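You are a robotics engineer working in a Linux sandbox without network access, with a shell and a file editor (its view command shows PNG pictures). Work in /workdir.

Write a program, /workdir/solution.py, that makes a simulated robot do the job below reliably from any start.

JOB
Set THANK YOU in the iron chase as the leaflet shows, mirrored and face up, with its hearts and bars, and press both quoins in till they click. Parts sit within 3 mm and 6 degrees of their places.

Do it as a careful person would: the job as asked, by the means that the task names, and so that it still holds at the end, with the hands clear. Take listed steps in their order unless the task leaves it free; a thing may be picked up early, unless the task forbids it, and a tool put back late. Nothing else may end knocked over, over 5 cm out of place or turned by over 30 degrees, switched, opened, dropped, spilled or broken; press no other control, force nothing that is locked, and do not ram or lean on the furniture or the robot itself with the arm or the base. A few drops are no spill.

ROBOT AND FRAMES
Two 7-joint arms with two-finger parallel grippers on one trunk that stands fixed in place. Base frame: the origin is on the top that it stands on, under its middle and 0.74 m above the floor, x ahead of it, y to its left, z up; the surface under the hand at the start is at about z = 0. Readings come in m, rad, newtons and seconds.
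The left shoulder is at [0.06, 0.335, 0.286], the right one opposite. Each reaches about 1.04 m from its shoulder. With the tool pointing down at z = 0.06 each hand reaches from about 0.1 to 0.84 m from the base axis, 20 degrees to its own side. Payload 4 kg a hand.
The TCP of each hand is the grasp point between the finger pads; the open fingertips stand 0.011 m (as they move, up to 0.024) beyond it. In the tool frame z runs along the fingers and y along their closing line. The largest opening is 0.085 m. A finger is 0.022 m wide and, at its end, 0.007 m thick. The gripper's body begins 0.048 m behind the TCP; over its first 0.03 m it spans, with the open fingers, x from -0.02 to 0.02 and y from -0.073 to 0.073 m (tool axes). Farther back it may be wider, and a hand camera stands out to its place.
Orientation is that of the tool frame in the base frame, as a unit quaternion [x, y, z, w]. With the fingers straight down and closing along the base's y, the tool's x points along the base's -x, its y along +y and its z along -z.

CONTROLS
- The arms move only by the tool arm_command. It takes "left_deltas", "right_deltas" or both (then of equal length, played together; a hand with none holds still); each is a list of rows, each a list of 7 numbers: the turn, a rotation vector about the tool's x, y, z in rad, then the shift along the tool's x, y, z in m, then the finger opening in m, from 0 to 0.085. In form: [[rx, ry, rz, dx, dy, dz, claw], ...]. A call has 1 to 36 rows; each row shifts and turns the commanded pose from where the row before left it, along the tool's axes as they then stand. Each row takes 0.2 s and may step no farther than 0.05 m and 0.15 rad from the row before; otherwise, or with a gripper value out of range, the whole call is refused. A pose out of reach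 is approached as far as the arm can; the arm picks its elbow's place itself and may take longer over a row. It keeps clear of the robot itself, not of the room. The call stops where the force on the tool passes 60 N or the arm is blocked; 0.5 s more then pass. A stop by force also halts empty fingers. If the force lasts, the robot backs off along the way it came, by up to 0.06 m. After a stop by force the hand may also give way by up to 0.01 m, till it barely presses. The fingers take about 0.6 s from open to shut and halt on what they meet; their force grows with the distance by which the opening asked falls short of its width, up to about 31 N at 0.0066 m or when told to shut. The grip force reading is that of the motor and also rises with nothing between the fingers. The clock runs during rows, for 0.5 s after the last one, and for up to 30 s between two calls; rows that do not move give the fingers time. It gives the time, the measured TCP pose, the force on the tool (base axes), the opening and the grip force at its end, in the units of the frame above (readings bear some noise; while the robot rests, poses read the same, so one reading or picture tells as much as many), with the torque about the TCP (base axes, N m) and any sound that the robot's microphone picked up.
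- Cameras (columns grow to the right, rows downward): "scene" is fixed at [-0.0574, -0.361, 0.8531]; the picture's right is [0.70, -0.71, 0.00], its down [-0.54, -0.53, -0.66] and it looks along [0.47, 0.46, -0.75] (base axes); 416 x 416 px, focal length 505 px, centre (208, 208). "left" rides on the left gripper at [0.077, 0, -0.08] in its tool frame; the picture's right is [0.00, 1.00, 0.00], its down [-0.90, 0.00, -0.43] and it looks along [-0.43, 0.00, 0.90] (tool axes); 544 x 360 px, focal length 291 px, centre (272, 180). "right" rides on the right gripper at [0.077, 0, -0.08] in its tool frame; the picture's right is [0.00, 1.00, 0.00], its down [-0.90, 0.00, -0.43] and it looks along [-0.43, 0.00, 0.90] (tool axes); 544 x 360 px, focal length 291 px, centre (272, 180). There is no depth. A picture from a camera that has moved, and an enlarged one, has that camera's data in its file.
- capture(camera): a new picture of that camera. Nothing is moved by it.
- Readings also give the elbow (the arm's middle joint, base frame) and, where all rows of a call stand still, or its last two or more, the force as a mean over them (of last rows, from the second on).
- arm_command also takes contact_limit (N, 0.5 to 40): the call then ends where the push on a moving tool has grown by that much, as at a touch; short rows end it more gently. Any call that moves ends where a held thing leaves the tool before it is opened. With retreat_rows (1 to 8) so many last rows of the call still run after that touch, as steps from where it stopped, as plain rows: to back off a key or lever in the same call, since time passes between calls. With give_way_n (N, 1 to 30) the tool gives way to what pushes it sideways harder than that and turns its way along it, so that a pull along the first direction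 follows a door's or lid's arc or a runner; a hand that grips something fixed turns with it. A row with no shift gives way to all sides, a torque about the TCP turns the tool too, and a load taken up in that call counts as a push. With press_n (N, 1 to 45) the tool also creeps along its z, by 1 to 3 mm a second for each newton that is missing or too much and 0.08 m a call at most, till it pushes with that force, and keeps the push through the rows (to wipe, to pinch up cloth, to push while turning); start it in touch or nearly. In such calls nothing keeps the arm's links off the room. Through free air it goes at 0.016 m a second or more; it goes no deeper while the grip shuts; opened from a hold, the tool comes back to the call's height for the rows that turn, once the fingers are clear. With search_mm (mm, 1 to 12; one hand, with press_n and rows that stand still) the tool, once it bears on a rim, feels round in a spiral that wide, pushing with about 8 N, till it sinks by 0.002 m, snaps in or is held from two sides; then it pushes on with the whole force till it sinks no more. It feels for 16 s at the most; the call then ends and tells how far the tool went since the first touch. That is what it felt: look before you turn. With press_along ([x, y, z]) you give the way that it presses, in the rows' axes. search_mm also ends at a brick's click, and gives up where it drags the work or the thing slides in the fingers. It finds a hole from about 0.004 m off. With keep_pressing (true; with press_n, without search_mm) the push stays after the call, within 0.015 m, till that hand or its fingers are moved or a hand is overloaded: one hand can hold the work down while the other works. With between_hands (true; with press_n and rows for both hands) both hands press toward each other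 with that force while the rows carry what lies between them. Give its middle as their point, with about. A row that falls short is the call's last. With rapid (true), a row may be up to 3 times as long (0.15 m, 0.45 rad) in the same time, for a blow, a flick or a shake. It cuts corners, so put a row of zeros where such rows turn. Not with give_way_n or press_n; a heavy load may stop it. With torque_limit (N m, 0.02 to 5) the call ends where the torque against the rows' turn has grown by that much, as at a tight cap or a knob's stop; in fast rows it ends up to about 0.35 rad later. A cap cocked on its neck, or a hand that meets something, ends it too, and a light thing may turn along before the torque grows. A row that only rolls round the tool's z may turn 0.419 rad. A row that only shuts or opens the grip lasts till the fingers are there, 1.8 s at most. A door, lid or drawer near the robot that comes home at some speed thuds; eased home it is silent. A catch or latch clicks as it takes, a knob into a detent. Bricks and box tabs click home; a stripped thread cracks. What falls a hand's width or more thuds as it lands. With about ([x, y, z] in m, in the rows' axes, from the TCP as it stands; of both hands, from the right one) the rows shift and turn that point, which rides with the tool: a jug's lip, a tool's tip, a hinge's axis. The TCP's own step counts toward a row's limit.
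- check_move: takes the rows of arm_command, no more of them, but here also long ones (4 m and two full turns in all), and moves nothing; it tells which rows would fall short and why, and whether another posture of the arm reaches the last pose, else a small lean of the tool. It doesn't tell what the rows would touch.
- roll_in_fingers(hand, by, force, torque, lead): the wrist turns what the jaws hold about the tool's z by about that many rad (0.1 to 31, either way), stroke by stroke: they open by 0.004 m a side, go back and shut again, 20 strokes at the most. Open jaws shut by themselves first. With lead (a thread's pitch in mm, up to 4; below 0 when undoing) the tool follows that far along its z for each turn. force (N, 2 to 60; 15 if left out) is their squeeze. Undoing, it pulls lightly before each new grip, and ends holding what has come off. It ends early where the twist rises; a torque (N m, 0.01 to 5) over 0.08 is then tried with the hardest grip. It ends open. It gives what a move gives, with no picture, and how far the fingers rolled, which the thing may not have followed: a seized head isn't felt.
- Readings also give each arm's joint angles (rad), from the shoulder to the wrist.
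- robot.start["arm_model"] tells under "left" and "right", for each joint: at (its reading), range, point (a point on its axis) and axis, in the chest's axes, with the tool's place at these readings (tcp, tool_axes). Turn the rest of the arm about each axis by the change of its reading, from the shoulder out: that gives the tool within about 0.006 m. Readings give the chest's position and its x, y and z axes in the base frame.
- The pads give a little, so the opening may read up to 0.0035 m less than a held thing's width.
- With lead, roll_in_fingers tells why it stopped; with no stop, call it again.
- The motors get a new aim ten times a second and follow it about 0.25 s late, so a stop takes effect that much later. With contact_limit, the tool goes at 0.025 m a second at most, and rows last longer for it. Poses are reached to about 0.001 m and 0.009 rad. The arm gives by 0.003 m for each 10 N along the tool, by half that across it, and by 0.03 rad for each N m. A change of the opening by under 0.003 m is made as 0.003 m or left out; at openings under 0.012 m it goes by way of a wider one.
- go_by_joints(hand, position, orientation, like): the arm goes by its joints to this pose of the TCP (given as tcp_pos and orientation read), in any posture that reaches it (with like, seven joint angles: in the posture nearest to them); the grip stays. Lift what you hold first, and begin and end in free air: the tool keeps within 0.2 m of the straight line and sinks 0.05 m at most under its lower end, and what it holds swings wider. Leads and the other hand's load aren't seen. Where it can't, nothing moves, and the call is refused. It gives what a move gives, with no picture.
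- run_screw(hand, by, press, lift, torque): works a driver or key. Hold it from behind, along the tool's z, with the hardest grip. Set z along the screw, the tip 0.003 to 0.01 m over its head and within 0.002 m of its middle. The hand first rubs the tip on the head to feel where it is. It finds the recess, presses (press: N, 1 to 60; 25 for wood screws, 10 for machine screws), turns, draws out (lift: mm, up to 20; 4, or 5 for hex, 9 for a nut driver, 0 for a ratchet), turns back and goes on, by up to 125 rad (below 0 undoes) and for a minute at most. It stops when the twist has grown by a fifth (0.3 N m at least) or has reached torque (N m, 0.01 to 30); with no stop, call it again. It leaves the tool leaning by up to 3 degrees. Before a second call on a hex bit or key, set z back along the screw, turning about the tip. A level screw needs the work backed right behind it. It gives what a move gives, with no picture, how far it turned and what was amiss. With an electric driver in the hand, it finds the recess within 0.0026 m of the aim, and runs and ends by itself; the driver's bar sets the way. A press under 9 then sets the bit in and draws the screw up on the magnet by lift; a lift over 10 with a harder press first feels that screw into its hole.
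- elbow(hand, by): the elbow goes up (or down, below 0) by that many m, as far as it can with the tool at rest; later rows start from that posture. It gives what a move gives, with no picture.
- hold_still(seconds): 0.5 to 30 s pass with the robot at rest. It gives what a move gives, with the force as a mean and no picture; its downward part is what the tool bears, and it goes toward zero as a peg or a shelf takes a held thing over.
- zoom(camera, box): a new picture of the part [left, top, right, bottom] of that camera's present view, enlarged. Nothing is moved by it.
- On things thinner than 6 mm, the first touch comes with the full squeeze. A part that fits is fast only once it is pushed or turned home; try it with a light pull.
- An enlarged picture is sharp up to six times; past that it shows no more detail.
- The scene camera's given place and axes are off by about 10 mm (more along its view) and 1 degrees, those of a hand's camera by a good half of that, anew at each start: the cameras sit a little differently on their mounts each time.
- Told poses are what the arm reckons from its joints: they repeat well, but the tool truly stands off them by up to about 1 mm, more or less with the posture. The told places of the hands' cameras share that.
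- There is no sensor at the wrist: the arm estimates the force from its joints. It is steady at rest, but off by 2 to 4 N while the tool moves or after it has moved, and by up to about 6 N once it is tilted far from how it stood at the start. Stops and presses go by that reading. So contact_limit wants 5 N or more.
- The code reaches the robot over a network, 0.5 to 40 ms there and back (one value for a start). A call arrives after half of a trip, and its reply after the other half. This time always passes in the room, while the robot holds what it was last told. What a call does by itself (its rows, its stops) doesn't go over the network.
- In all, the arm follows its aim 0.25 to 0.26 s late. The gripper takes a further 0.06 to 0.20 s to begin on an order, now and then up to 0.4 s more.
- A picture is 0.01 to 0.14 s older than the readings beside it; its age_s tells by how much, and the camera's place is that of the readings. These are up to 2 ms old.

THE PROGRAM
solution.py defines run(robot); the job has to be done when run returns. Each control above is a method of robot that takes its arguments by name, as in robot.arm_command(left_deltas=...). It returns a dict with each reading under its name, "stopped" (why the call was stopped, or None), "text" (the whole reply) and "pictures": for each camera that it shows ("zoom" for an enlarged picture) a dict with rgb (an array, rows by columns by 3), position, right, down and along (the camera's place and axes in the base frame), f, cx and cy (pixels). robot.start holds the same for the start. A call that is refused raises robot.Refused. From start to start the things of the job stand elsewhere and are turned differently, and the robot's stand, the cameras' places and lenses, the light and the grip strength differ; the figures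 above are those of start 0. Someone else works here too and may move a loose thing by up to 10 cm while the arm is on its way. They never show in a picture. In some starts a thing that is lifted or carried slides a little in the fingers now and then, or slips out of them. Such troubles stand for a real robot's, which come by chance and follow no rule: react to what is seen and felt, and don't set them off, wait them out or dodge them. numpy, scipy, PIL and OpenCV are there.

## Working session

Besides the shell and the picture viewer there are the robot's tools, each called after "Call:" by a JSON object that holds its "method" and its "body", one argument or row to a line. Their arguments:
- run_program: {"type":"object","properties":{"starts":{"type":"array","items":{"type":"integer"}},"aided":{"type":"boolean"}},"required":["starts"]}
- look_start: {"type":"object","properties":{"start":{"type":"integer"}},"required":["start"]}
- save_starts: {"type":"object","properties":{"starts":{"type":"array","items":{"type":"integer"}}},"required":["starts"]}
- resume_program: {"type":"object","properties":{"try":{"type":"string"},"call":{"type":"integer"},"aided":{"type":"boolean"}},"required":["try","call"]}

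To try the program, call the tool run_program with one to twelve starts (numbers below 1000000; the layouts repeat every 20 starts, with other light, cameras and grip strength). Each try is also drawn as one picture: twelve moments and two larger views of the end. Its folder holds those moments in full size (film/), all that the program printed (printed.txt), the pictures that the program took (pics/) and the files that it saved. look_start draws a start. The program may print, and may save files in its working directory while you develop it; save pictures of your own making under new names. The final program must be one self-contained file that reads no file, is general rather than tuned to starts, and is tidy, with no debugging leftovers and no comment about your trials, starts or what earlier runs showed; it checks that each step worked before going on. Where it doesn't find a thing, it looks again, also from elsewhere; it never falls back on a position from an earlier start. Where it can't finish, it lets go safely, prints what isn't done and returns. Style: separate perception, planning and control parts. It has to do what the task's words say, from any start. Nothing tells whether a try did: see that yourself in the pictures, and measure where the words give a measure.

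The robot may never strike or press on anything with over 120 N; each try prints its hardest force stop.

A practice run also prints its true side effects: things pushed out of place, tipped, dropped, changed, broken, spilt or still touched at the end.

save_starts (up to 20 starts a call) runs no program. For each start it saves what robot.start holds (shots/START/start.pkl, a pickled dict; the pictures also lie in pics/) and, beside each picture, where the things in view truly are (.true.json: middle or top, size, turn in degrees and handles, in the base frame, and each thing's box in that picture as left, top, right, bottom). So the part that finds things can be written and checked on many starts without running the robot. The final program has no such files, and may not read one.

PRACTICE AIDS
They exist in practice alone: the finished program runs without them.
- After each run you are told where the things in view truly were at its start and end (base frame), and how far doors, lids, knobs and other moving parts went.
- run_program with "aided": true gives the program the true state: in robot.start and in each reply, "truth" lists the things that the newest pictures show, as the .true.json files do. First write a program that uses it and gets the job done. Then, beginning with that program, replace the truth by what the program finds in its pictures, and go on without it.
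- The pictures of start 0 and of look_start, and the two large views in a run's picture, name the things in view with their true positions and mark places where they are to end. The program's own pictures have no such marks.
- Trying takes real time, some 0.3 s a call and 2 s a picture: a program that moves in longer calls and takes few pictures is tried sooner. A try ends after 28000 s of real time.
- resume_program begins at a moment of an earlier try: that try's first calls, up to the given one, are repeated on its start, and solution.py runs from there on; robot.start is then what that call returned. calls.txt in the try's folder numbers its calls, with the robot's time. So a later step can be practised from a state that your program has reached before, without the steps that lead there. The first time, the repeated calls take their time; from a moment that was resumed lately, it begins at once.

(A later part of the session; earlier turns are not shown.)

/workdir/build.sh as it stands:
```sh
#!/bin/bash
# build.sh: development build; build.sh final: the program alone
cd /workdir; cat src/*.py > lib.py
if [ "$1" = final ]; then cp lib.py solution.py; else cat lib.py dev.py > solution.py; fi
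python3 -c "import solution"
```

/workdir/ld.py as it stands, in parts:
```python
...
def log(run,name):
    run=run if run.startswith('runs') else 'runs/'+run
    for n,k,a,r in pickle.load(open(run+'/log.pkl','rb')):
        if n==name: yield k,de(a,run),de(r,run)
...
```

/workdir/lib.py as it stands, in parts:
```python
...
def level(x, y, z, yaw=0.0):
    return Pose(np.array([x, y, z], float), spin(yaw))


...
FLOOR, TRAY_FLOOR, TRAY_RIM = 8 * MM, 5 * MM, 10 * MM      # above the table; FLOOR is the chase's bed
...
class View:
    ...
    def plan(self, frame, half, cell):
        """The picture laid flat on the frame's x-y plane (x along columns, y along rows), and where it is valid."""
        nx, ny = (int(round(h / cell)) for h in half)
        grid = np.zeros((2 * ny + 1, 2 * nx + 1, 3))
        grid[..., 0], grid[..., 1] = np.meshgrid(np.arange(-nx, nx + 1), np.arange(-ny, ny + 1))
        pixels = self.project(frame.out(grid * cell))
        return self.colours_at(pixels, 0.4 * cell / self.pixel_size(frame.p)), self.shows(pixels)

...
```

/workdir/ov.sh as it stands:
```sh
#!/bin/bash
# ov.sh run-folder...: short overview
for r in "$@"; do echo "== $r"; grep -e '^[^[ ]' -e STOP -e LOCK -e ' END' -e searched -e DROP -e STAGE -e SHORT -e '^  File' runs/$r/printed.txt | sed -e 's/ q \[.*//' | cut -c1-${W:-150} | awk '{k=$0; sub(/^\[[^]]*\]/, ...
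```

Call:
{"method": "run_program", "body": {
  "starts": [51,52,53,54,55,56,57,58,59,60,61,62],
  "aided": true
}}

```text
start 51: the program ran to its end; ended at 854 s after 639 calls; force stops 0; side effects: none; picture: runs/036_start51/film.png
truly, at the start (base frame, m): letter k block middle [0.447, 0.093, 0.017], turned 29.0 degrees; letter n block middle [0.204, 0.079, 0.012], turned -109.0 degrees; letter a block middle [0.131, -0.018, 0.012], turned -5.0 degrees; letter h block middle [0.203, 0.33, 0.012], turned -108.0 degrees; letter t block middle [0.504, 0.32, 0.012], turned -27.0 degrees; heart block middle [0.088, 0.073, 0.012], turned 23.0 degrees; letter u block middle [0.233, -0.075, 0.012], turned 43.0 degrees; letter o block middle [0.335, 0.099, 0.017], turned -171.0 degrees; letter y block middle [0.313, 0.037, 0.017], turned -120.0 degrees; heart block middle [0.269, 0.144, 0.017], turned -20.0 degrees; long bar middle [0.159, -0.237, 0.008], turned 149.0 degrees; long bar middle [0.247, -0.341, 0.013], turned -83.0 degrees; side bar middle [0.514, -0.412, 0.008], turned -69.0 degrees; short steel quoin middle [0.136, -0.456, 0.01], turned -17.0 degrees; long brass quoin middle [0.221, -0.16, 0.01], turned 155.0 degrees; letter e block middle [0.423, 0.13, 0.017], turned -84.0 degrees
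truly, at the end (base frame, m): letter k block middle [0.385, -0.071, 0.02], turned -90.0 degrees; letter n block middle [0.385, -0.091, 0.02], turned -90.0 degrees; letter a block middle [0.385, -0.112, 0.02], turned -90.0 degrees; letter h block middle [0.385, -0.134, 0.02], turned -90.0 degrees; letter t block middle [0.385, -0.153, 0.02], turned -90.0 degrees; heart block middle [0.348, -0.153, 0.02], turned -90.0 degrees; letter u block middle [0.348, -0.089, 0.02], turned -90.0 degrees; letter o block middle [0.348, -0.111, 0.02], turned 90.0 degrees; letter y block middle [0.348, -0.133, 0.02], turned -90.0 degrees; heart block middle [0.348, -0.07, 0.02], turned -90.0 degrees; long bar middle [0.366, -0.111, 0.016], turned 90.0 degrees; long bar middle [0.329, -0.111, 0.016], turned 90.0 degrees; side bar middle [0.36, -0.168, 0.016], turned 0.0 degrees; short steel quoin middle [0.36, -0.187, 0.018], turned -90.0 degrees; long brass quoin middle [0.31, -0.112, 0.018], turned 90.0 degrees; cross screw middle [0.398, 0.441, 0.014], turned -90.0 degrees
                                                                                                                                                                                                                                                                                                                                                                                                                                                                                                                                                                                                                                                                                                                                                                                                                                                                                                                                                                                                                                                                                                                                                                                                                                                                                                                                                                         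                                                                                                                                                                                                                                                                                                                                                                                                                                                                                                                                                                                                                                                                                                                                                                                                                                                                                                                                                                                                                                                                                                                                                                                                                         .

start 52: the program ran to its end; ended at 891 s after 628 calls; force stops 0; side effects: none; picture: runs/036_start52/film.png
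truly, at the start (base frame, m): letter k block middle [0.432, 0.453, 0.012], turned 139.0 degrees; letter n block middle [0.25, 0.045, 0.012], turned -107.0 degrees; letter a block middle [0.204, 0.033, 0.012], turned -97.0 degrees; letter h block middle [0.302, 0.201, 0.017], turned -50.0 degrees; letter t block middle [0.107, 0.099, 0.012], turned -129.0 degrees; heart block middle [0.467, 0.375, 0.012], turned 121.0 degrees; letter u block middle [0.439, -0.137, 0.012], turned 34.0 degrees; letter o block middle [0.559, 0.203, 0.012], turned -2.0 degrees; letter y block middle [0.403, 0.092, 0.012], turned 73.0 degrees; heart block middle [0.365, 0.344, 0.017], turned 144.0 degrees; long bar middle [0.333, -0.494, 0.008], turned -129.0 degrees; side bar middle [0.328, -0.295, 0.013], turned -78.0 degrees; short steel quoin middle [0.341, -0.386, 0.015], turned -45.0 degrees; type forme leaflet middle [0.574, -0.066, 0.133], turned -90.0 degrees; letter e block middle [0.406, 0.24, 0.017], turned -86.0 degrees; letter r block middle [0.338, 0.267, 0.017], turned -94.0 degrees
truly, at the end (base frame, m): letter k block middle [0.385, 0.029, 0.02], turned -90.0 degrees; letter n block middle [0.385, 0.009, 0.02], turned -90.0 degrees; letter a block middle [0.385, -0.012, 0.02], turned -90.0 degrees; letter h block middle [0.385, -0.034, 0.02], turned -90.0 degrees; letter t block middle [0.385, -0.053, 0.02], turned -90.0 degrees; heart block middle [0.347, -0.053, 0.02], turned -90.0 degrees; letter u block middle [0.348, 0.011, 0.02], turned -90.0 degrees; letter o block middle [0.348, -0.011, 0.02], turned -90.0 degrees; letter y block middle [0.348, -0.033, 0.02], turned -90.0 degrees; heart block middle [0.348, 0.03, 0.02], turned -90.0 degrees; long bar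 middle [0.329, -0.011, 0.016], turned -90.0 degrees; long bar middle [0.366, -0.011, 0.016], turned 90.0 degrees; side bar middle [0.36, -0.068, 0.016], turned -180.0 degrees; short steel quoin middle [0.36, -0.087, 0.018], turned -90.0 degrees; long brass quoin middle [0.31, -0.012, 0.018], turned 90.0 degrees; cross screw middle [0.398, 0.541, 0.014], turned -90.0 degrees
                                                                                                                                                                                                                                                                                                                                                                                                                                                                                                                                                                                                                                                                                                                                                                                                                                                                                                                                                                                                                                                                                                                                                                                                                                                                                                                                                                                                                                                                                                                                                                                                                                                                                                                                                                                                                                                                                                                                                                                                                                                                                                      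                                                                                                                                                                                                                                                                                                                                                                                                                                                                                            .

start 53: the program ran to its end; ended at 900 s after 668 calls; force stops 0; side effects: none; picture: runs/036_start53/film.png
truly, at the start (base frame, m): letter n block middle [0.123, -0.116, 0.012], turned 17.0 degrees; letter a block middle [0.514, -0.166, 0.012], turned -12.0 degrees; letter h block middle [0.201, 0.159, 0.012], turned 94.0 degrees; letter t block middle [0.667, 0.127, 0.012], turned 177.0 degrees; heart block middle [0.188, 0.0, 0.012], turned 159.0 degrees; letter u block middle [0.581, 0.256, 0.012], turned -90.0 degrees; letter o block middle [0.419, 0.044, 0.017], turned 57.0 degrees; letter y block middle [0.235, -0.199, 0.012], turned 95.0 degrees; heart block middle [0.514, 0.286, 0.012], turned -58.0 degrees; long bar middle [0.41, -0.61, 0.008], turned -168.0 degrees; long bar middle [0.45, -0.493, 0.013], turned -20.0 degrees; side bar middle [0.142, -0.218, 0.008], turned -89.0 degrees; short steel quoin middle [0.257, -0.584, 0.01], turned 6.0 degrees; long brass quoin middle [0.385, -0.372, 0.015], turned 34.0 degrees; cross screw middle [0.448, 0.391, 0.014], turned -90.0 degrees; handle block middle [0.448, 0.524, 0.036], turned -90.0 degrees
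truly, at the end (base frame, m): letter k block middle [0.435, -0.12, 0.02], turned -90.0 degrees; letter n block middle [0.435, -0.141, 0.02], turned 90.0 degrees; letter a block middle [0.435, -0.162, 0.02], turned -90.0 degrees; letter h block middle [0.435, -0.184, 0.02], turned -90.0 degrees; letter t block middle [0.435, -0.203, 0.02], turned -90.0 degrees; heart block middle [0.398, -0.12, 0.02], turned -90.0 degrees; letter u block middle [0.398, -0.139, 0.02], turned -90.0 degrees; letter o block middle [0.398, -0.161, 0.02], turned 90.0 degrees; letter y block middle [0.398, -0.183, 0.02], turned -90.0 degrees; heart block middle [0.398, -0.203, 0.02], turned -90.0 degrees; long bar middle [0.379, -0.162, 0.016], turned -90.0 degrees; long bar middle [0.417, -0.161, 0.016], turned 90.0 degrees; side bar middle [0.41, -0.218, 0.016], turned 1.0 degrees; short steel quoin middle [0.41, -0.237, 0.018], turned 90.0 degrees; long brass quoin middle [0.36, -0.162, 0.018], turned -90.0 degrees; handle block middle [0.448, 0.524, 0.036], turned -90.0 degrees
                                                                                                                                                                                                                                                                                                                                                                                                                                                                                                                                                                                                                                                                                                                                                                                                                                                                                                                                                                                                                                                                                                                                                                                                                                                                                                                                                                         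                                                                                                                                                                                                                                                                                                                                                                                                                                                                                                                                                                                                                                                                                                                                                                                                                                                                                                                                                                                                                                                                                                                                                                                                                         .

start 54: the program ran to its end; ended at 813 s after 612 calls; force stops 0; side effects: none; picture: runs/036_start54/film.png
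truly, at the start (base frame, m): letter k block middle [0.567, 0.167, 0.012], turned 134.0 degrees; letter n block middle [0.475, 0.24, 0.017], turned -55.0 degrees; letter a block middle [0.174, 0.094, 0.012], turned -86.0 degrees; letter h block middle [0.48, 0.284, 0.017], turned -67.0 degrees; letter t block middle [0.221, 0.204, 0.012], turned -140.0 degrees; heart block middle [0.461, 0.354, 0.012], turned 63.0 degrees; letter u block middle [0.291, -0.058, 0.012], turned -37.0 degrees; letter o block middle [0.594, 0.234, 0.012], turned 175.0 degrees; letter y block middle [0.46, 0.126, 0.017], turned -102.0 degrees; heart block middle [0.504, 0.028, 0.012], turned -69.0 degrees; long bar middle [0.136, -0.23, 0.008], turned -104.0 degrees; long bar middle [0.488, -0.42, 0.013], turned 117.0 degrees; side bar middle [0.235, -0.099, 0.008], turned 117.0 degrees; short steel quoin middle [0.272, -0.002, 0.01], turned -2.0 degrees; long brass quoin middle [0.356, -0.365, 0.015], turned 94.0 degrees; letter e block middle [0.456, 0.19, 0.017], turned -86.0 degrees
truly, at the end (base frame, m): letter k block middle [0.435, -0.021, 0.02], turned -90.0 degrees; letter n block middle [0.435, -0.041, 0.02], turned -90.0 degrees; letter a block middle [0.435, -0.062, 0.02], turned -90.0 degrees; letter h block middle [0.435, -0.084, 0.02], turned -90.0 degrees; letter t block middle [0.435, -0.103, 0.02], turned -90.0 degrees; heart block middle [0.398, -0.103, 0.02], turned -90.0 degrees; letter u block middle [0.398, -0.039, 0.02], turned -90.0 degrees; letter o block middle [0.398, -0.061, 0.02], turned 90.0 degrees; letter y block middle [0.398, -0.083, 0.02], turned -90.0 degrees; heart block middle [0.398, -0.02, 0.02], turned -90.0 degrees; long bar middle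 [0.416, -0.061, 0.016], turned 90.0 degrees; long bar middle [0.379, -0.061, 0.016], turned 90.0 degrees; side bar middle [0.41, -0.118, 0.016], turned -180.0 degrees; short steel quoin middle [0.41, -0.137, 0.018], turned -91.0 degrees; long brass quoin middle [0.36, -0.062, 0.018], turned -90.0 degrees; bar tray middle [0.406, -0.359, 0.005], turned -89.0 degrees
                                                                                                                                                                                                                                                                                                                                                                                                                                                                                                                                                                                                                                                                                                                                                                                                                                                                                                                                                                                                                                                                                                                                                                                                                                                                                                                                                                                                                                                                                                                                                                                                                                                                                                                                                                                                                                                                                                                                                                                                                                                                                                               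                                                                                                                                                                                                                                                                                                                                                                                                                                                                                   .

start 55: the program ran to its end; ended at 813 s after 615 calls; force stops 0; side effects: none; picture: runs/036_start55/film.png
truly, at the start (base frame, m): letter k block middle [0.33, 0.393, 0.012], turned 84.0 degrees; letter n block middle [0.282, 0.007, 0.012], turned -48.0 degrees; letter a block middle [0.495, -0.02, 0.012], turned 166.0 degrees; letter h block middle [0.402, 0.133, 0.017], turned 34.0 degrees; letter t block middle [0.238, -0.063, 0.012], turned 107.0 degrees; heart block middle [0.502, 0.046, 0.012], turned -169.0 degrees; letter u block middle [0.281, -0.135, 0.012], turned -32.0 degrees; letter o block middle [0.375, 0.276, 0.017], turned -90.0 degrees; letter y block middle [0.281, 0.101, 0.017], turned 101.0 degrees; heart block middle [0.431, 0.043, 0.012], turned 34.0 degrees; long bar middle [0.216, -0.175, 0.008], turned -80.0 degrees; long bar middle [0.43, -0.27, 0.013], turned -156.0 degrees; side bar middle [0.351, -0.402, 0.013], turned 134.0 degrees; short steel quoin middle [0.293, -0.195, 0.01], turned 144.0 degrees; long brass quoin middle [0.165, -0.38, 0.01], turned 93.0 degrees; letter e block middle [0.447, 0.203, 0.017], turned -89.0 degrees
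truly, at the end (base frame, m): letter k block middle [0.435, -0.02, 0.02], turned -90.0 degrees; letter n block middle [0.435, -0.041, 0.02], turned -90.0 degrees; letter a block middle [0.435, -0.062, 0.02], turned -90.0 degrees; letter h block middle [0.435, -0.083, 0.02], turned -90.0 degrees; letter t block middle [0.435, -0.103, 0.02], turned -90.0 degrees; heart block middle [0.398, -0.102, 0.02], turned -90.0 degrees; letter u block middle [0.398, -0.039, 0.02], turned -90.0 degrees; letter o block middle [0.398, -0.06, 0.02], turned -90.0 degrees; letter y block middle [0.398, -0.082, 0.02], turned -90.0 degrees; heart block middle [0.398, -0.02, 0.02], turned -90.0 degrees; long bar middle [0.378, -0.061, 0.016], turned -90.0 degrees; long bar middle [0.416, -0.061, 0.016], turned -90.0 degrees; side bar middle [0.41, -0.118, 0.016], turned -180.0 degrees; short steel quoin middle [0.41, -0.137, 0.018], turned -90.0 degrees; long brass quoin middle [0.36, -0.062, 0.018], turned 90.0 degrees; axle nut middle [0.388, 0.491, 0.012], turned -90.0 degrees
                                                                                                                                                                                                                                                                                                                                                                                                                                                                                                                                                                                                                                                                                                                                                                                                                                                                                                                                                                                                                                                                                                                                                                                                                                                                                                                                                                        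                                                                                                                                                                                                                                                                                                                                                                                                                                                                                                                                                                                                                                                                                                                                                                                                                                                                                                                                                                                                                                                                                                                                                                                                                          .

start 56: the program ran to its end; ended at 860 s after 641 calls; force stops 0; side effects: none; picture: runs/036_start56/film.png
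truly, at the start (base frame, m): letter k block middle [0.269, 0.371, 0.012], turned -178.0 degrees; letter n block middle [0.371, 0.289, 0.017], turned 25.0 degrees; letter a block middle [0.567, 0.194, 0.012], turned 82.0 degrees; letter h block middle [0.25, -0.044, 0.012], turned 62.0 degrees; letter t block middle [0.213, 0.199, 0.012], turned -106.0 degrees; heart block middle [0.543, 0.273, 0.012], turned -13.0 degrees; letter u block middle [0.481, 0.143, 0.017], turned -73.0 degrees; letter o block middle [0.457, 0.278, 0.017], turned 53.0 degrees; letter y block middle [0.261, 0.022, 0.012], turned 142.0 degrees; heart block middle [0.583, 0.249, 0.012], turned -17.0 degrees; long bar middle [0.333, -0.397, 0.013], turned -80.0 degrees; long bar middle [0.258, -0.168, 0.008], turned 131.0 degrees; side bar middle [0.471, -0.291, 0.013], turned -116.0 degrees; short steel quoin middle [0.421, -0.399, 0.015], turned 79.0 degrees; long brass quoin middle [0.464, -0.505, 0.01], turned -178.0 degrees; type forme leaflet middle [0.639, -0.08, 0.133], turned -90.0 degrees
truly, at the end (base frame, m): letter k block middle [0.435, -0.02, 0.02], turned -90.0 degrees; letter n block middle [0.435, -0.041, 0.02], turned -90.0 degrees; letter a block middle [0.435, -0.062, 0.02], turned -90.0 degrees; letter h block middle [0.435, -0.083, 0.02], turned -90.0 degrees; letter t block middle [0.435, -0.103, 0.02], turned -90.0 degrees; heart block middle [0.398, -0.102, 0.02], turned -90.0 degrees; letter u block middle [0.398, -0.039, 0.02], turned -90.0 degrees; letter o block middle [0.398, -0.06, 0.02], turned 90.0 degrees; letter y block middle [0.398, -0.082, 0.02], turned -90.0 degrees; heart block middle [0.398, -0.02, 0.02], turned -90.0 degrees; long bar middle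 [0.379, -0.061, 0.016], turned -90.0 degrees; long bar middle [0.416, -0.061, 0.016], turned 90.0 degrees; side bar middle [0.41, -0.118, 0.016], turned 0.0 degrees; short steel quoin middle [0.41, -0.137, 0.018], turned 90.0 degrees; long brass quoin middle [0.36, -0.062, 0.018], turned -90.0 degrees; axle nut middle [0.388, 0.491, 0.012], turned -90.0 degrees
                                                                                                                                                                                                                                                                                                                                                                                                                                                                                                                                                                                                                                                                                                                                                                                                                                                                                                                                                                                                                                                                                                                                                                                                                                                                                                                                                                                                                                                                                                                                                                                                                                                                                                                                                                                                                                                                                                                                                                                                                                                                                                                   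                                                                                                                                                                                                                                                                                                                                                                                                                                                                               .

start 57: the program ran to its end; ended at 904 s after 658 calls; force stops 0; side effects: none; picture: runs/036_start57/film.png
truly, at the start (base frame, m): letter k block middle [0.261, 0.344, 0.012], turned 98.0 degrees; letter n block middle [0.503, -0.121, 0.012], turned -114.0 degrees; letter a block middle [0.225, 0.157, 0.012], turned 92.0 degrees; letter h block middle [0.455, 0.251, 0.017], turned -164.0 degrees; letter t block middle [0.637, 0.23, 0.012], turned -18.0 degrees; heart block middle [0.272, -0.08, 0.012], turned 100.0 degrees; letter u block middle [0.176, -0.07, 0.012], turned 100.0 degrees; letter o block middle [0.513, -0.001, 0.012], turned 157.0 degrees; letter y block middle [0.117, 0.218, 0.012], turned 107.0 degrees; heart block middle [0.465, 0.364, 0.012], turned -125.0 degrees; long bar middle [0.554, -0.38, 0.008], turned -98.0 degrees; long bar middle [0.332, -0.374, 0.013], turned -73.0 degrees; side bar middle [0.41, -0.426, 0.013], turned -4.0 degrees; short steel quoin middle [0.374, -0.233, 0.01], turned 118.0 degrees; long brass quoin middle [0.2, -0.137, 0.01], turned -151.0 degrees; type forme leaflet middle [0.646, -0.079, 0.133], turned -91.0 degrees
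truly, at the end (base frame, m): letter k block middle [0.435, -0.02, 0.02], turned -90.0 degrees; letter n block middle [0.435, -0.041, 0.02], turned -90.0 degrees; letter a block middle [0.435, -0.062, 0.02], turned -90.0 degrees; letter h block middle [0.435, -0.083, 0.02], turned -90.0 degrees; letter t block middle [0.435, -0.103, 0.02], turned -90.0 degrees; heart block middle [0.398, -0.02, 0.02], turned -90.0 degrees; letter u block middle [0.398, -0.039, 0.02], turned -90.0 degrees; letter o block middle [0.398, -0.06, 0.02], turned 90.0 degrees; letter y block middle [0.398, -0.082, 0.02], turned -90.0 degrees; heart block middle [0.398, -0.102, 0.02], turned -90.0 degrees; long bar middle [0.379, -0.061, 0.016], turned -90.0 degrees; long bar middle [0.416, -0.061, 0.016], turned 90.0 degrees; side bar middle [0.41, -0.118, 0.016], turned 0.0 degrees; short steel quoin middle [0.41, -0.137, 0.018], turned 90.0 degrees; long brass quoin middle [0.36, -0.062, 0.018], turned 90.0 degrees; cross screw middle [0.448, 0.491, 0.014], turned -90.0 degrees
                                                                                                                                                                                                                                                                                                                                                                                                                                                                                                                                                                                                                                                                                                                                                                                                                                                                                                                                                                                                                                                                                                                                                                                                                                                                                                                                                                           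                                                                                                                                                                                                                                                                                                                                                                                                                                                                                                                                                                                                                                                                                                                                                                                                                                                                                                                                                                                                                                                                                                                                                                                                                       .

start 58: the program ran to its end; ended at 822 s after 609 calls; force stops 0; side effects: none; picture: runs/036_start58/film.png
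truly, at the start (base frame, m): letter k block middle [0.524, 0.218, 0.012], turned -93.0 degrees; letter n block middle [0.238, 0.061, 0.012], turned 41.0 degrees; letter a block middle [0.31, 0.209, 0.017], turned 41.0 degrees; letter h block middle [0.284, 0.017, 0.012], turned -97.0 degrees; letter t block middle [0.182, 0.21, 0.012], turned -109.0 degrees; heart block middle [0.251, -0.1, 0.012], turned 61.0 degrees; letter u block middle [0.604, 0.21, 0.012], turned 28.0 degrees; letter o block middle [0.508, -0.073, 0.012], turned -80.0 degrees; letter y block middle [0.214, -0.044, 0.012], turned 112.0 degrees; heart block middle [0.164, 0.104, 0.012], turned 61.0 degrees; long bar middle [0.332, -0.529, 0.008], turned -25.0 degrees; long bar middle [0.457, -0.273, 0.013], turned -122.0 degrees; side bar middle [0.202, -0.205, 0.008], turned -164.0 degrees; short steel quoin middle [0.465, -0.369, 0.015], turned -49.0 degrees; long brass quoin middle [0.359, -0.343, 0.015], turned -129.0 degrees; type forme leaflet middle [0.648, -0.069, 0.133], turned -91.0 degrees
truly, at the end (base frame, m): letter k block middle [0.435, -0.02, 0.02], turned -90.0 degrees; letter n block middle [0.435, -0.041, 0.02], turned 90.0 degrees; letter a block middle [0.435, -0.062, 0.02], turned -90.0 degrees; letter h block middle [0.435, -0.083, 0.02], turned -90.0 degrees; letter t block middle [0.435, -0.103, 0.02], turned -90.0 degrees; heart block middle [0.398, -0.02, 0.02], turned -90.0 degrees; letter u block middle [0.398, -0.039, 0.02], turned -90.0 degrees; letter o block middle [0.398, -0.06, 0.02], turned -90.0 degrees; letter y block middle [0.398, -0.082, 0.02], turned -90.0 degrees; heart block middle [0.398, -0.102, 0.02], turned -90.0 degrees; long bar middle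 [0.379, -0.061, 0.016], turned -90.0 degrees; long bar middle [0.416, -0.061, 0.016], turned -90.0 degrees; side bar middle [0.41, -0.118, 0.016], turned 180.0 degrees; short steel quoin middle [0.41, -0.137, 0.018], turned -90.0 degrees; long brass quoin middle [0.36, -0.062, 0.018], turned -90.0 degrees; axle nut middle [0.388, 0.491, 0.012], turned -90.0 degrees
                                                                                                                                                                                                                                                                                                                                                                                                                                                                                                                                                                                                                                                                                                                                                                                                                                                                                                                                                                                                                                                                                                                                                                                                                                                                                                                                                                                                                                                                                                                                                                                                                                                                                                                                                                                                                                                                                                                                                                                                                                                                                                               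                                                                                                                                                                                                                                                                                                                                                                                                                                                                                   .

start 59: the program ran to its end; ended at 865 s after 635 calls; force stops 0; side effects: none; picture: runs/036_start59/film.png
truly, at the start (base frame, m): letter n block middle [0.201, 0.019, 0.012], turned 171.0 degrees; letter a block middle [0.535, 0.36, 0.012], turned 156.0 degrees; letter h block middle [0.214, -0.117, 0.012], turned 163.0 degrees; letter t block middle [0.23, -0.047, 0.012], turned -165.0 degrees; heart block middle [0.45, -0.136, 0.012], turned -56.0 degrees; letter u block middle [0.45, -0.086, 0.012], turned -154.0 degrees; letter o block middle [0.123, 0.08, 0.012], turned 30.0 degrees; letter y block middle [0.145, 0.024, 0.012], turned 53.0 degrees; heart block middle [0.545, 0.407, 0.012], turned -19.0 degrees; long bar middle [0.452, -0.499, 0.008], turned 159.0 degrees; long bar middle [0.304, -0.304, 0.013], turned 162.0 degrees; side bar middle [0.209, -0.486, 0.008], turned 175.0 degrees; short steel quoin middle [0.424, -0.38, 0.015], turned 79.0 degrees; long brass quoin middle [0.266, -0.224, 0.015], turned 83.0 degrees; letter e block middle [0.413, 0.241, 0.017], turned -87.0 degrees; type forme leaflet middle [0.585, -0.042, 0.133], turned -91.0 degrees
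truly, at the end (base frame, m): letter k block middle [0.385, 0.03, 0.02], turned -90.0 degrees; letter n block middle [0.385, 0.009, 0.02], turned 90.0 degrees; letter a block middle [0.385, -0.012, 0.02], turned -90.0 degrees; letter h block middle [0.385, -0.033, 0.02], turned -90.0 degrees; letter t block middle [0.385, -0.053, 0.02], turned -90.0 degrees; heart block middle [0.348, 0.03, 0.02], turned -90.0 degrees; letter u block middle [0.348, 0.011, 0.02], turned -90.0 degrees; letter o block middle [0.348, -0.011, 0.02], turned 90.0 degrees; letter y block middle [0.348, -0.033, 0.02], turned -90.0 degrees; heart block middle [0.348, -0.053, 0.02], turned -90.0 degrees; long bar middle [0.329, -0.011, 0.016], turned -90.0 degrees; long bar middle [0.366, -0.011, 0.016], turned -90.0 degrees; side bar middle [0.36, -0.068, 0.016], turned 0.0 degrees; short steel quoin middle [0.36, -0.087, 0.018], turned 90.0 degrees; long brass quoin middle [0.31, -0.012, 0.018], turned 90.0 degrees; cross screw middle [0.398, 0.541, 0.014], turned -90.0 degrees
                                                                                                                                                                                                                                                                                                                                                                                                                                                                                                                                                                                                                                                                                                                                                                                                                                                                                                                                                                                                                                                                                                                                                                                                                                                                                                                                                                              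                                                                                                                                                                                                                                                                                                                                                                                                                                                                                                                                                                                                                                                                                                                                                                                                                                                                                                                                                                                                                                                                                                                                                                                                                    .

start 60: the program ran to its end; ended at 826 s after 603 calls; force stops 0; side effects: none; picture: runs/036_start60/film.png
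truly, at the start (base frame, m): letter k block middle [0.455, 0.076, 0.012], turned -35.0 degrees; letter n block middle [0.318, 0.433, 0.012], turned 124.0 degrees; letter a block middle [0.446, -0.037, 0.012], turned 50.0 degrees; letter h block middle [0.351, 0.126, 0.017], turned 91.0 degrees; letter t block middle [0.47, 0.215, 0.012], turned 147.0 degrees; letter u block middle [0.454, 0.018, 0.012], turned -23.0 degrees; letter o block middle [0.205, -0.084, 0.012], turned -106.0 degrees; letter y block middle [0.111, 0.167, 0.012], turned 28.0 degrees; heart block middle [0.604, 0.325, 0.012], turned 32.0 degrees; long bar middle [0.413, -0.239, 0.013], turned -89.0 degrees; long bar middle [0.188, 0.004, 0.008], turned 69.0 degrees; side bar middle [0.265, -0.33, 0.013], turned -87.0 degrees; short steel quoin middle [0.163, -0.248, 0.01], turned 49.0 degrees; long brass quoin middle [0.309, -0.193, 0.015], turned -26.0 degrees; letter e block middle [0.406, 0.24, 0.017], turned -86.0 degrees; type forme leaflet middle [0.586, -0.031, 0.133], turned -89.0 degrees
truly, at the end (base frame, m): letter k block middle [0.385, 0.03, 0.02], turned -90.0 degrees; letter n block middle [0.385, 0.009, 0.02], turned 90.0 degrees; letter a block middle [0.385, -0.012, 0.02], turned -90.0 degrees; letter h block middle [0.385, -0.033, 0.02], turned -90.0 degrees; letter t block middle [0.385, -0.053, 0.02], turned -90.0 degrees; heart block middle [0.348, 0.03, 0.02], turned -90.0 degrees; letter u block middle [0.348, 0.011, 0.02], turned -90.0 degrees; letter o block middle [0.348, -0.01, 0.02], turned -90.0 degrees; letter y block middle [0.348, -0.032, 0.02], turned -90.0 degrees; heart block middle [0.348, -0.052, 0.02], turned -90.0 degrees; long bar middle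 [0.329, -0.011, 0.016], turned 90.0 degrees; long bar middle [0.366, -0.011, 0.016], turned 90.0 degrees; side bar middle [0.36, -0.068, 0.016], turned 0.0 degrees; short steel quoin middle [0.36, -0.087, 0.018], turned -90.0 degrees; long brass quoin middle [0.31, -0.012, 0.018], turned -90.0 degrees; cross screw middle [0.398, 0.541, 0.014], turned -90.0 degrees
                                                                                                                                                                                                                                                                                                                                                                                                                                                                                                                                                                                                                                                                                                                                                                                                                                                                                                                                                                                                                                                                                                                                                                                                                                                                                                                                                                                                                                                                                                                                                                                                                                                                                                                                                                                                                                                                                                                                                                                                                                                                                                                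                                                                                                                                                                                                                                                                                                                                                                                                                                                                                  .

start 61: the program ran to its end; ended at 863 s after 635 calls; force stops 0; side effects: none; picture: runs/036_start61/film.png
truly, at the start (base frame, m): letter k block middle [0.37, 0.351, 0.017], turned 173.0 degrees; letter n block middle [0.251, 0.149, 0.017], turned 57.0 degrees; letter a block middle [0.435, 0.434, 0.012], turned -24.0 degrees; letter h block middle [0.264, 0.275, 0.017], turned 45.0 degrees; letter t block middle [0.122, 0.275, 0.012], turned 51.0 degrees; heart block middle [0.421, 0.291, 0.017], turned -108.0 degrees; letter u block middle [0.266, 0.202, 0.017], turned 8.0 degrees; letter o block middle [0.51, 0.342, 0.012], turned -130.0 degrees; letter y block middle [0.142, 0.167, 0.012], turned -105.0 degrees; long bar middle [0.38, -0.413, 0.013], turned 1.0 degrees; long bar middle [0.133, -0.161, 0.008], turned 91.0 degrees; side bar middle [0.449, -0.129, 0.008], turned -115.0 degrees; short steel quoin middle [0.319, -0.256, 0.015], turned -179.0 degrees; long brass quoin middle [0.162, 0.047, 0.01], turned -32.0 degrees; cross screw middle [0.398, 0.541, 0.014], turned -90.0 degrees; type forme leaflet middle [0.59, -0.064, 0.133], turned -90.0 degrees
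truly, at the end (base frame, m): letter k block middle [0.385, 0.029, 0.02], turned -90.0 degrees; letter n block middle [0.385, 0.009, 0.02], turned 90.0 degrees; letter a block middle [0.385, -0.012, 0.02], turned -90.0 degrees; letter h block middle [0.385, -0.034, 0.02], turned -90.0 degrees; letter t block middle [0.385, -0.053, 0.02], turned -90.0 degrees; heart block middle [0.348, 0.03, 0.02], turned -90.0 degrees; letter u block middle [0.348, 0.011, 0.02], turned -90.0 degrees; letter o block middle [0.348, -0.011, 0.02], turned -90.0 degrees; letter y block middle [0.348, -0.033, 0.02], turned -90.0 degrees; heart block middle [0.348, -0.053, 0.02], turned -90.0 degrees; long bar middle [0.329, -0.011, 0.016], turned -90.0 degrees; long bar middle [0.366, -0.011, 0.016], turned -90.0 degrees; side bar middle [0.36, -0.068, 0.016], turned -180.0 degrees; short steel quoin middle [0.36, -0.087, 0.018], turned -89.0 degrees; long brass quoin middle [0.31, -0.012, 0.018], turned 90.0 degrees; cross screw middle [0.398, 0.541, 0.014], turned -90.0 degrees
                                                                                                                                                                                                                                                                                                                                                                                                                                                                                                                                                                                                                                                                                                                                                                                                                                                                                                                                                                                                                                                                                                                                                                                                                                                                                                                                                                        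                                                                                                                                                                                                                                                                                                                                                                                                                                                                                                                                                                                                                                                                                                                                                                                                                                                                                                                                                                                                                                                                                                                                                                                                                          .

start 62: the program ran to its end; ended at 894 s after 670 calls; force stops 0; side effects: none; picture: runs/036_start62/film.png
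truly, at the start (base frame, m): letter k block middle [0.559, 0.377, 0.012], turned 27.0 degrees; letter n block middle [0.434, 0.498, 0.012], turned -129.0 degrees; letter a block middle [0.192, 0.369, 0.012], turned 17.0 degrees; letter h block middle [0.291, 0.015, 0.012], turned -83.0 degrees; letter t block middle [0.327, 0.143, 0.012], turned -124.0 degrees; heart block middle [0.186, 0.166, 0.012], turned 93.0 degrees; letter u block middle [0.529, 0.331, 0.012], turned 9.0 degrees; letter o block middle [0.55, 0.485, 0.012], turned -170.0 degrees; letter y block middle [0.506, 0.059, 0.012], turned -122.0 degrees; heart block middle [0.172, 0.276, 0.012], turned -150.0 degrees; long bar middle [0.252, -0.08, 0.008], turned -30.0 degrees; long bar middle [0.377, -0.209, 0.013], turned -175.0 degrees; side bar middle [0.446, -0.327, 0.013], turned -21.0 degrees; long brass quoin middle [0.227, 0.045, 0.01], turned 87.0 degrees; letter r block middle [0.388, 0.317, 0.017], turned -94.0 degrees; letter e block middle [0.456, 0.29, 0.017], turned -86.0 degrees
truly, at the end (base frame, m): letter k block middle [0.435, 0.079, 0.02], turned -90.0 degrees; letter n block middle [0.435, 0.059, 0.02], turned 90.0 degrees; letter a block middle [0.435, 0.038, 0.02], turned -90.0 degrees; letter h block middle [0.435, 0.016, 0.02], turned -90.0 degrees; letter t block middle [0.435, -0.003, 0.02], turned -90.0 degrees; heart block middle [0.398, 0.08, 0.02], turned -90.0 degrees; letter u block middle [0.398, 0.061, 0.02], turned -90.0 degrees; letter o block middle [0.398, 0.039, 0.02], turned 90.0 degrees; letter y block middle [0.398, 0.017, 0.02], turned -90.0 degrees; heart block middle [0.398, -0.003, 0.02], turned -90.0 degrees; long bar middle [0.416, 0.039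, 0.016], turned -90.0 degrees; long bar middle [0.379, 0.039, 0.016], turned -90.0 degrees; side bar middle [0.41, -0.018, 0.016], turned 0.0 degrees; short steel quoin middle [0.41, -0.037, 0.018], turned -90.0 degrees; long brass quoin middle [0.36, 0.038, 0.018], turned 90.0 degrees; letter r block middle [0.388, 0.317, 0.017], turned -94.0 degrees
                                                                                                                                                                                                                                                                                                                                                                                                                                                                                                                                                                                                                                                                                                                                                                                                                                                                                                                                                                                                                                                                                                                                                                                                                                                                                                                                                                                                                                                                                                                                                                                                                                                                                                                                                                                                                                                                                                                                                                                                                                                                                                                             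                                                                                                                                                                                                                                                                                                                                                                                                                                                                     .
```

```bash
cd /workdir; ./ov.sh $(ls runs | grep ^036) | grep -v -e 'LOCK.*True' -e 'The forme' -e END -e STAGE -e STOP | cut -c1-100; grep -c 'The forme is set' runs/036*/printed.txt | cut -d: -f2 | tr '\n' ' '
```

```text
== 036_start51
== 036_start52
== 036_start53
fill N: it is not where it was
[175 205s] searched N N 0.95 [187. -65.  10.]
fill U: stopped in row 5 (left hand): the held thing left the tool; the commanded pose is now the me
[393 516s] searched U U 0.82 [549. 191.  13.]
== 036_start54
fill K: it is not where it was
[125 131s] searched K K 0.83 [643. 214.  13.]
== 036_start55
fill T: it is not where it was
[262 314s] searched T T 0.86 [248.  15.  13.]
== 036_start56
fill K: it is not where it was
[142 141s] searched K K 1.08 [180. 405.  11.]
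== 036_start57
fill side bar: stopped in row 6 (right hand): the held thing left the tool; the commanded pose is no
[548 746s] searched side bar side bar 0.86 [ 402. -323.   11.]
== 036_start58
== 036_start59
fill O: the grip missed
[403 535s] searched O O 0.88 [67. 60. 13.]
== 036_start60
== 036_start61
== 036_start62
fill long bar: the fingers met something on their way down
fill long bar: stopped in row 7 (left hand): the held thing left the tool; the commanded pose is now
[324 412s] searched long bar long bar 1.06 [306. -50.  21.]
1 1 1 1 1 1 1 1 1 1 1 1 
```

```bash
cd /workdir; cat > s48.py <<'E'
from ld import *
ims=[]
for r in ('runs/036_start62','runs/036_start52'):
    k,a,res=list(log(r,'see_in_chase'))[-1]
    v,ch=a[1],a[2]
    c,_=v.plan(level(*ch.p[:2],FLOOR+0.0234,ch.yaw),(0.075,0.055),0.00025)
    ims.append(np.clip(c[::-1]*1.3,0,255).astype(np.uint8))
Image.fromarray(np.hstack(ims)).save('v/m.png')
E
python3 s48.py
```

```text
(no output)
```

View /workdir/v/m.png

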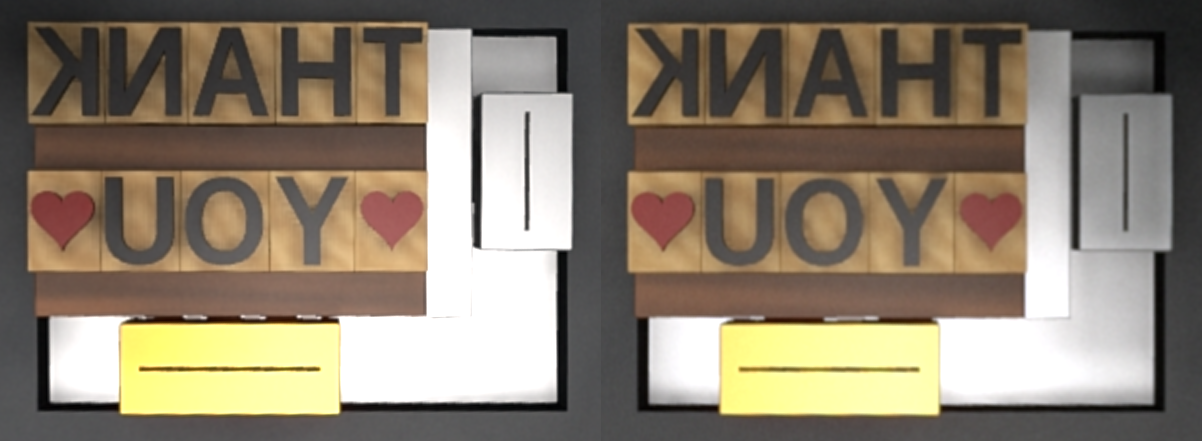

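```bash
cd /workdir; ./build.sh final; cp -r src src_v6; awk 'length>120' solution.py; grep -n -i -e truth -e 'open(' -e pickle -e 'start [0-9]' -e trial -e debug solution.py; python3 -m pyflakes solution.py 2>&1 | head; grep -n 'print(' solution.py; wc -l solution.py; md5sum solution.py
```

```text
python3.13: No module named pyflakes
2044:            print(f"{action.__name__} {' '.join(slot.kind.name for slot in arguments)}: {trouble}")
2074:    print(f"Not done: {'; '.join(faults)}." if faults else "The forme is set and both quoins have clicked.")
2074 solution.py
09cab27314fb2df97aac448e21521605  solution.py
```

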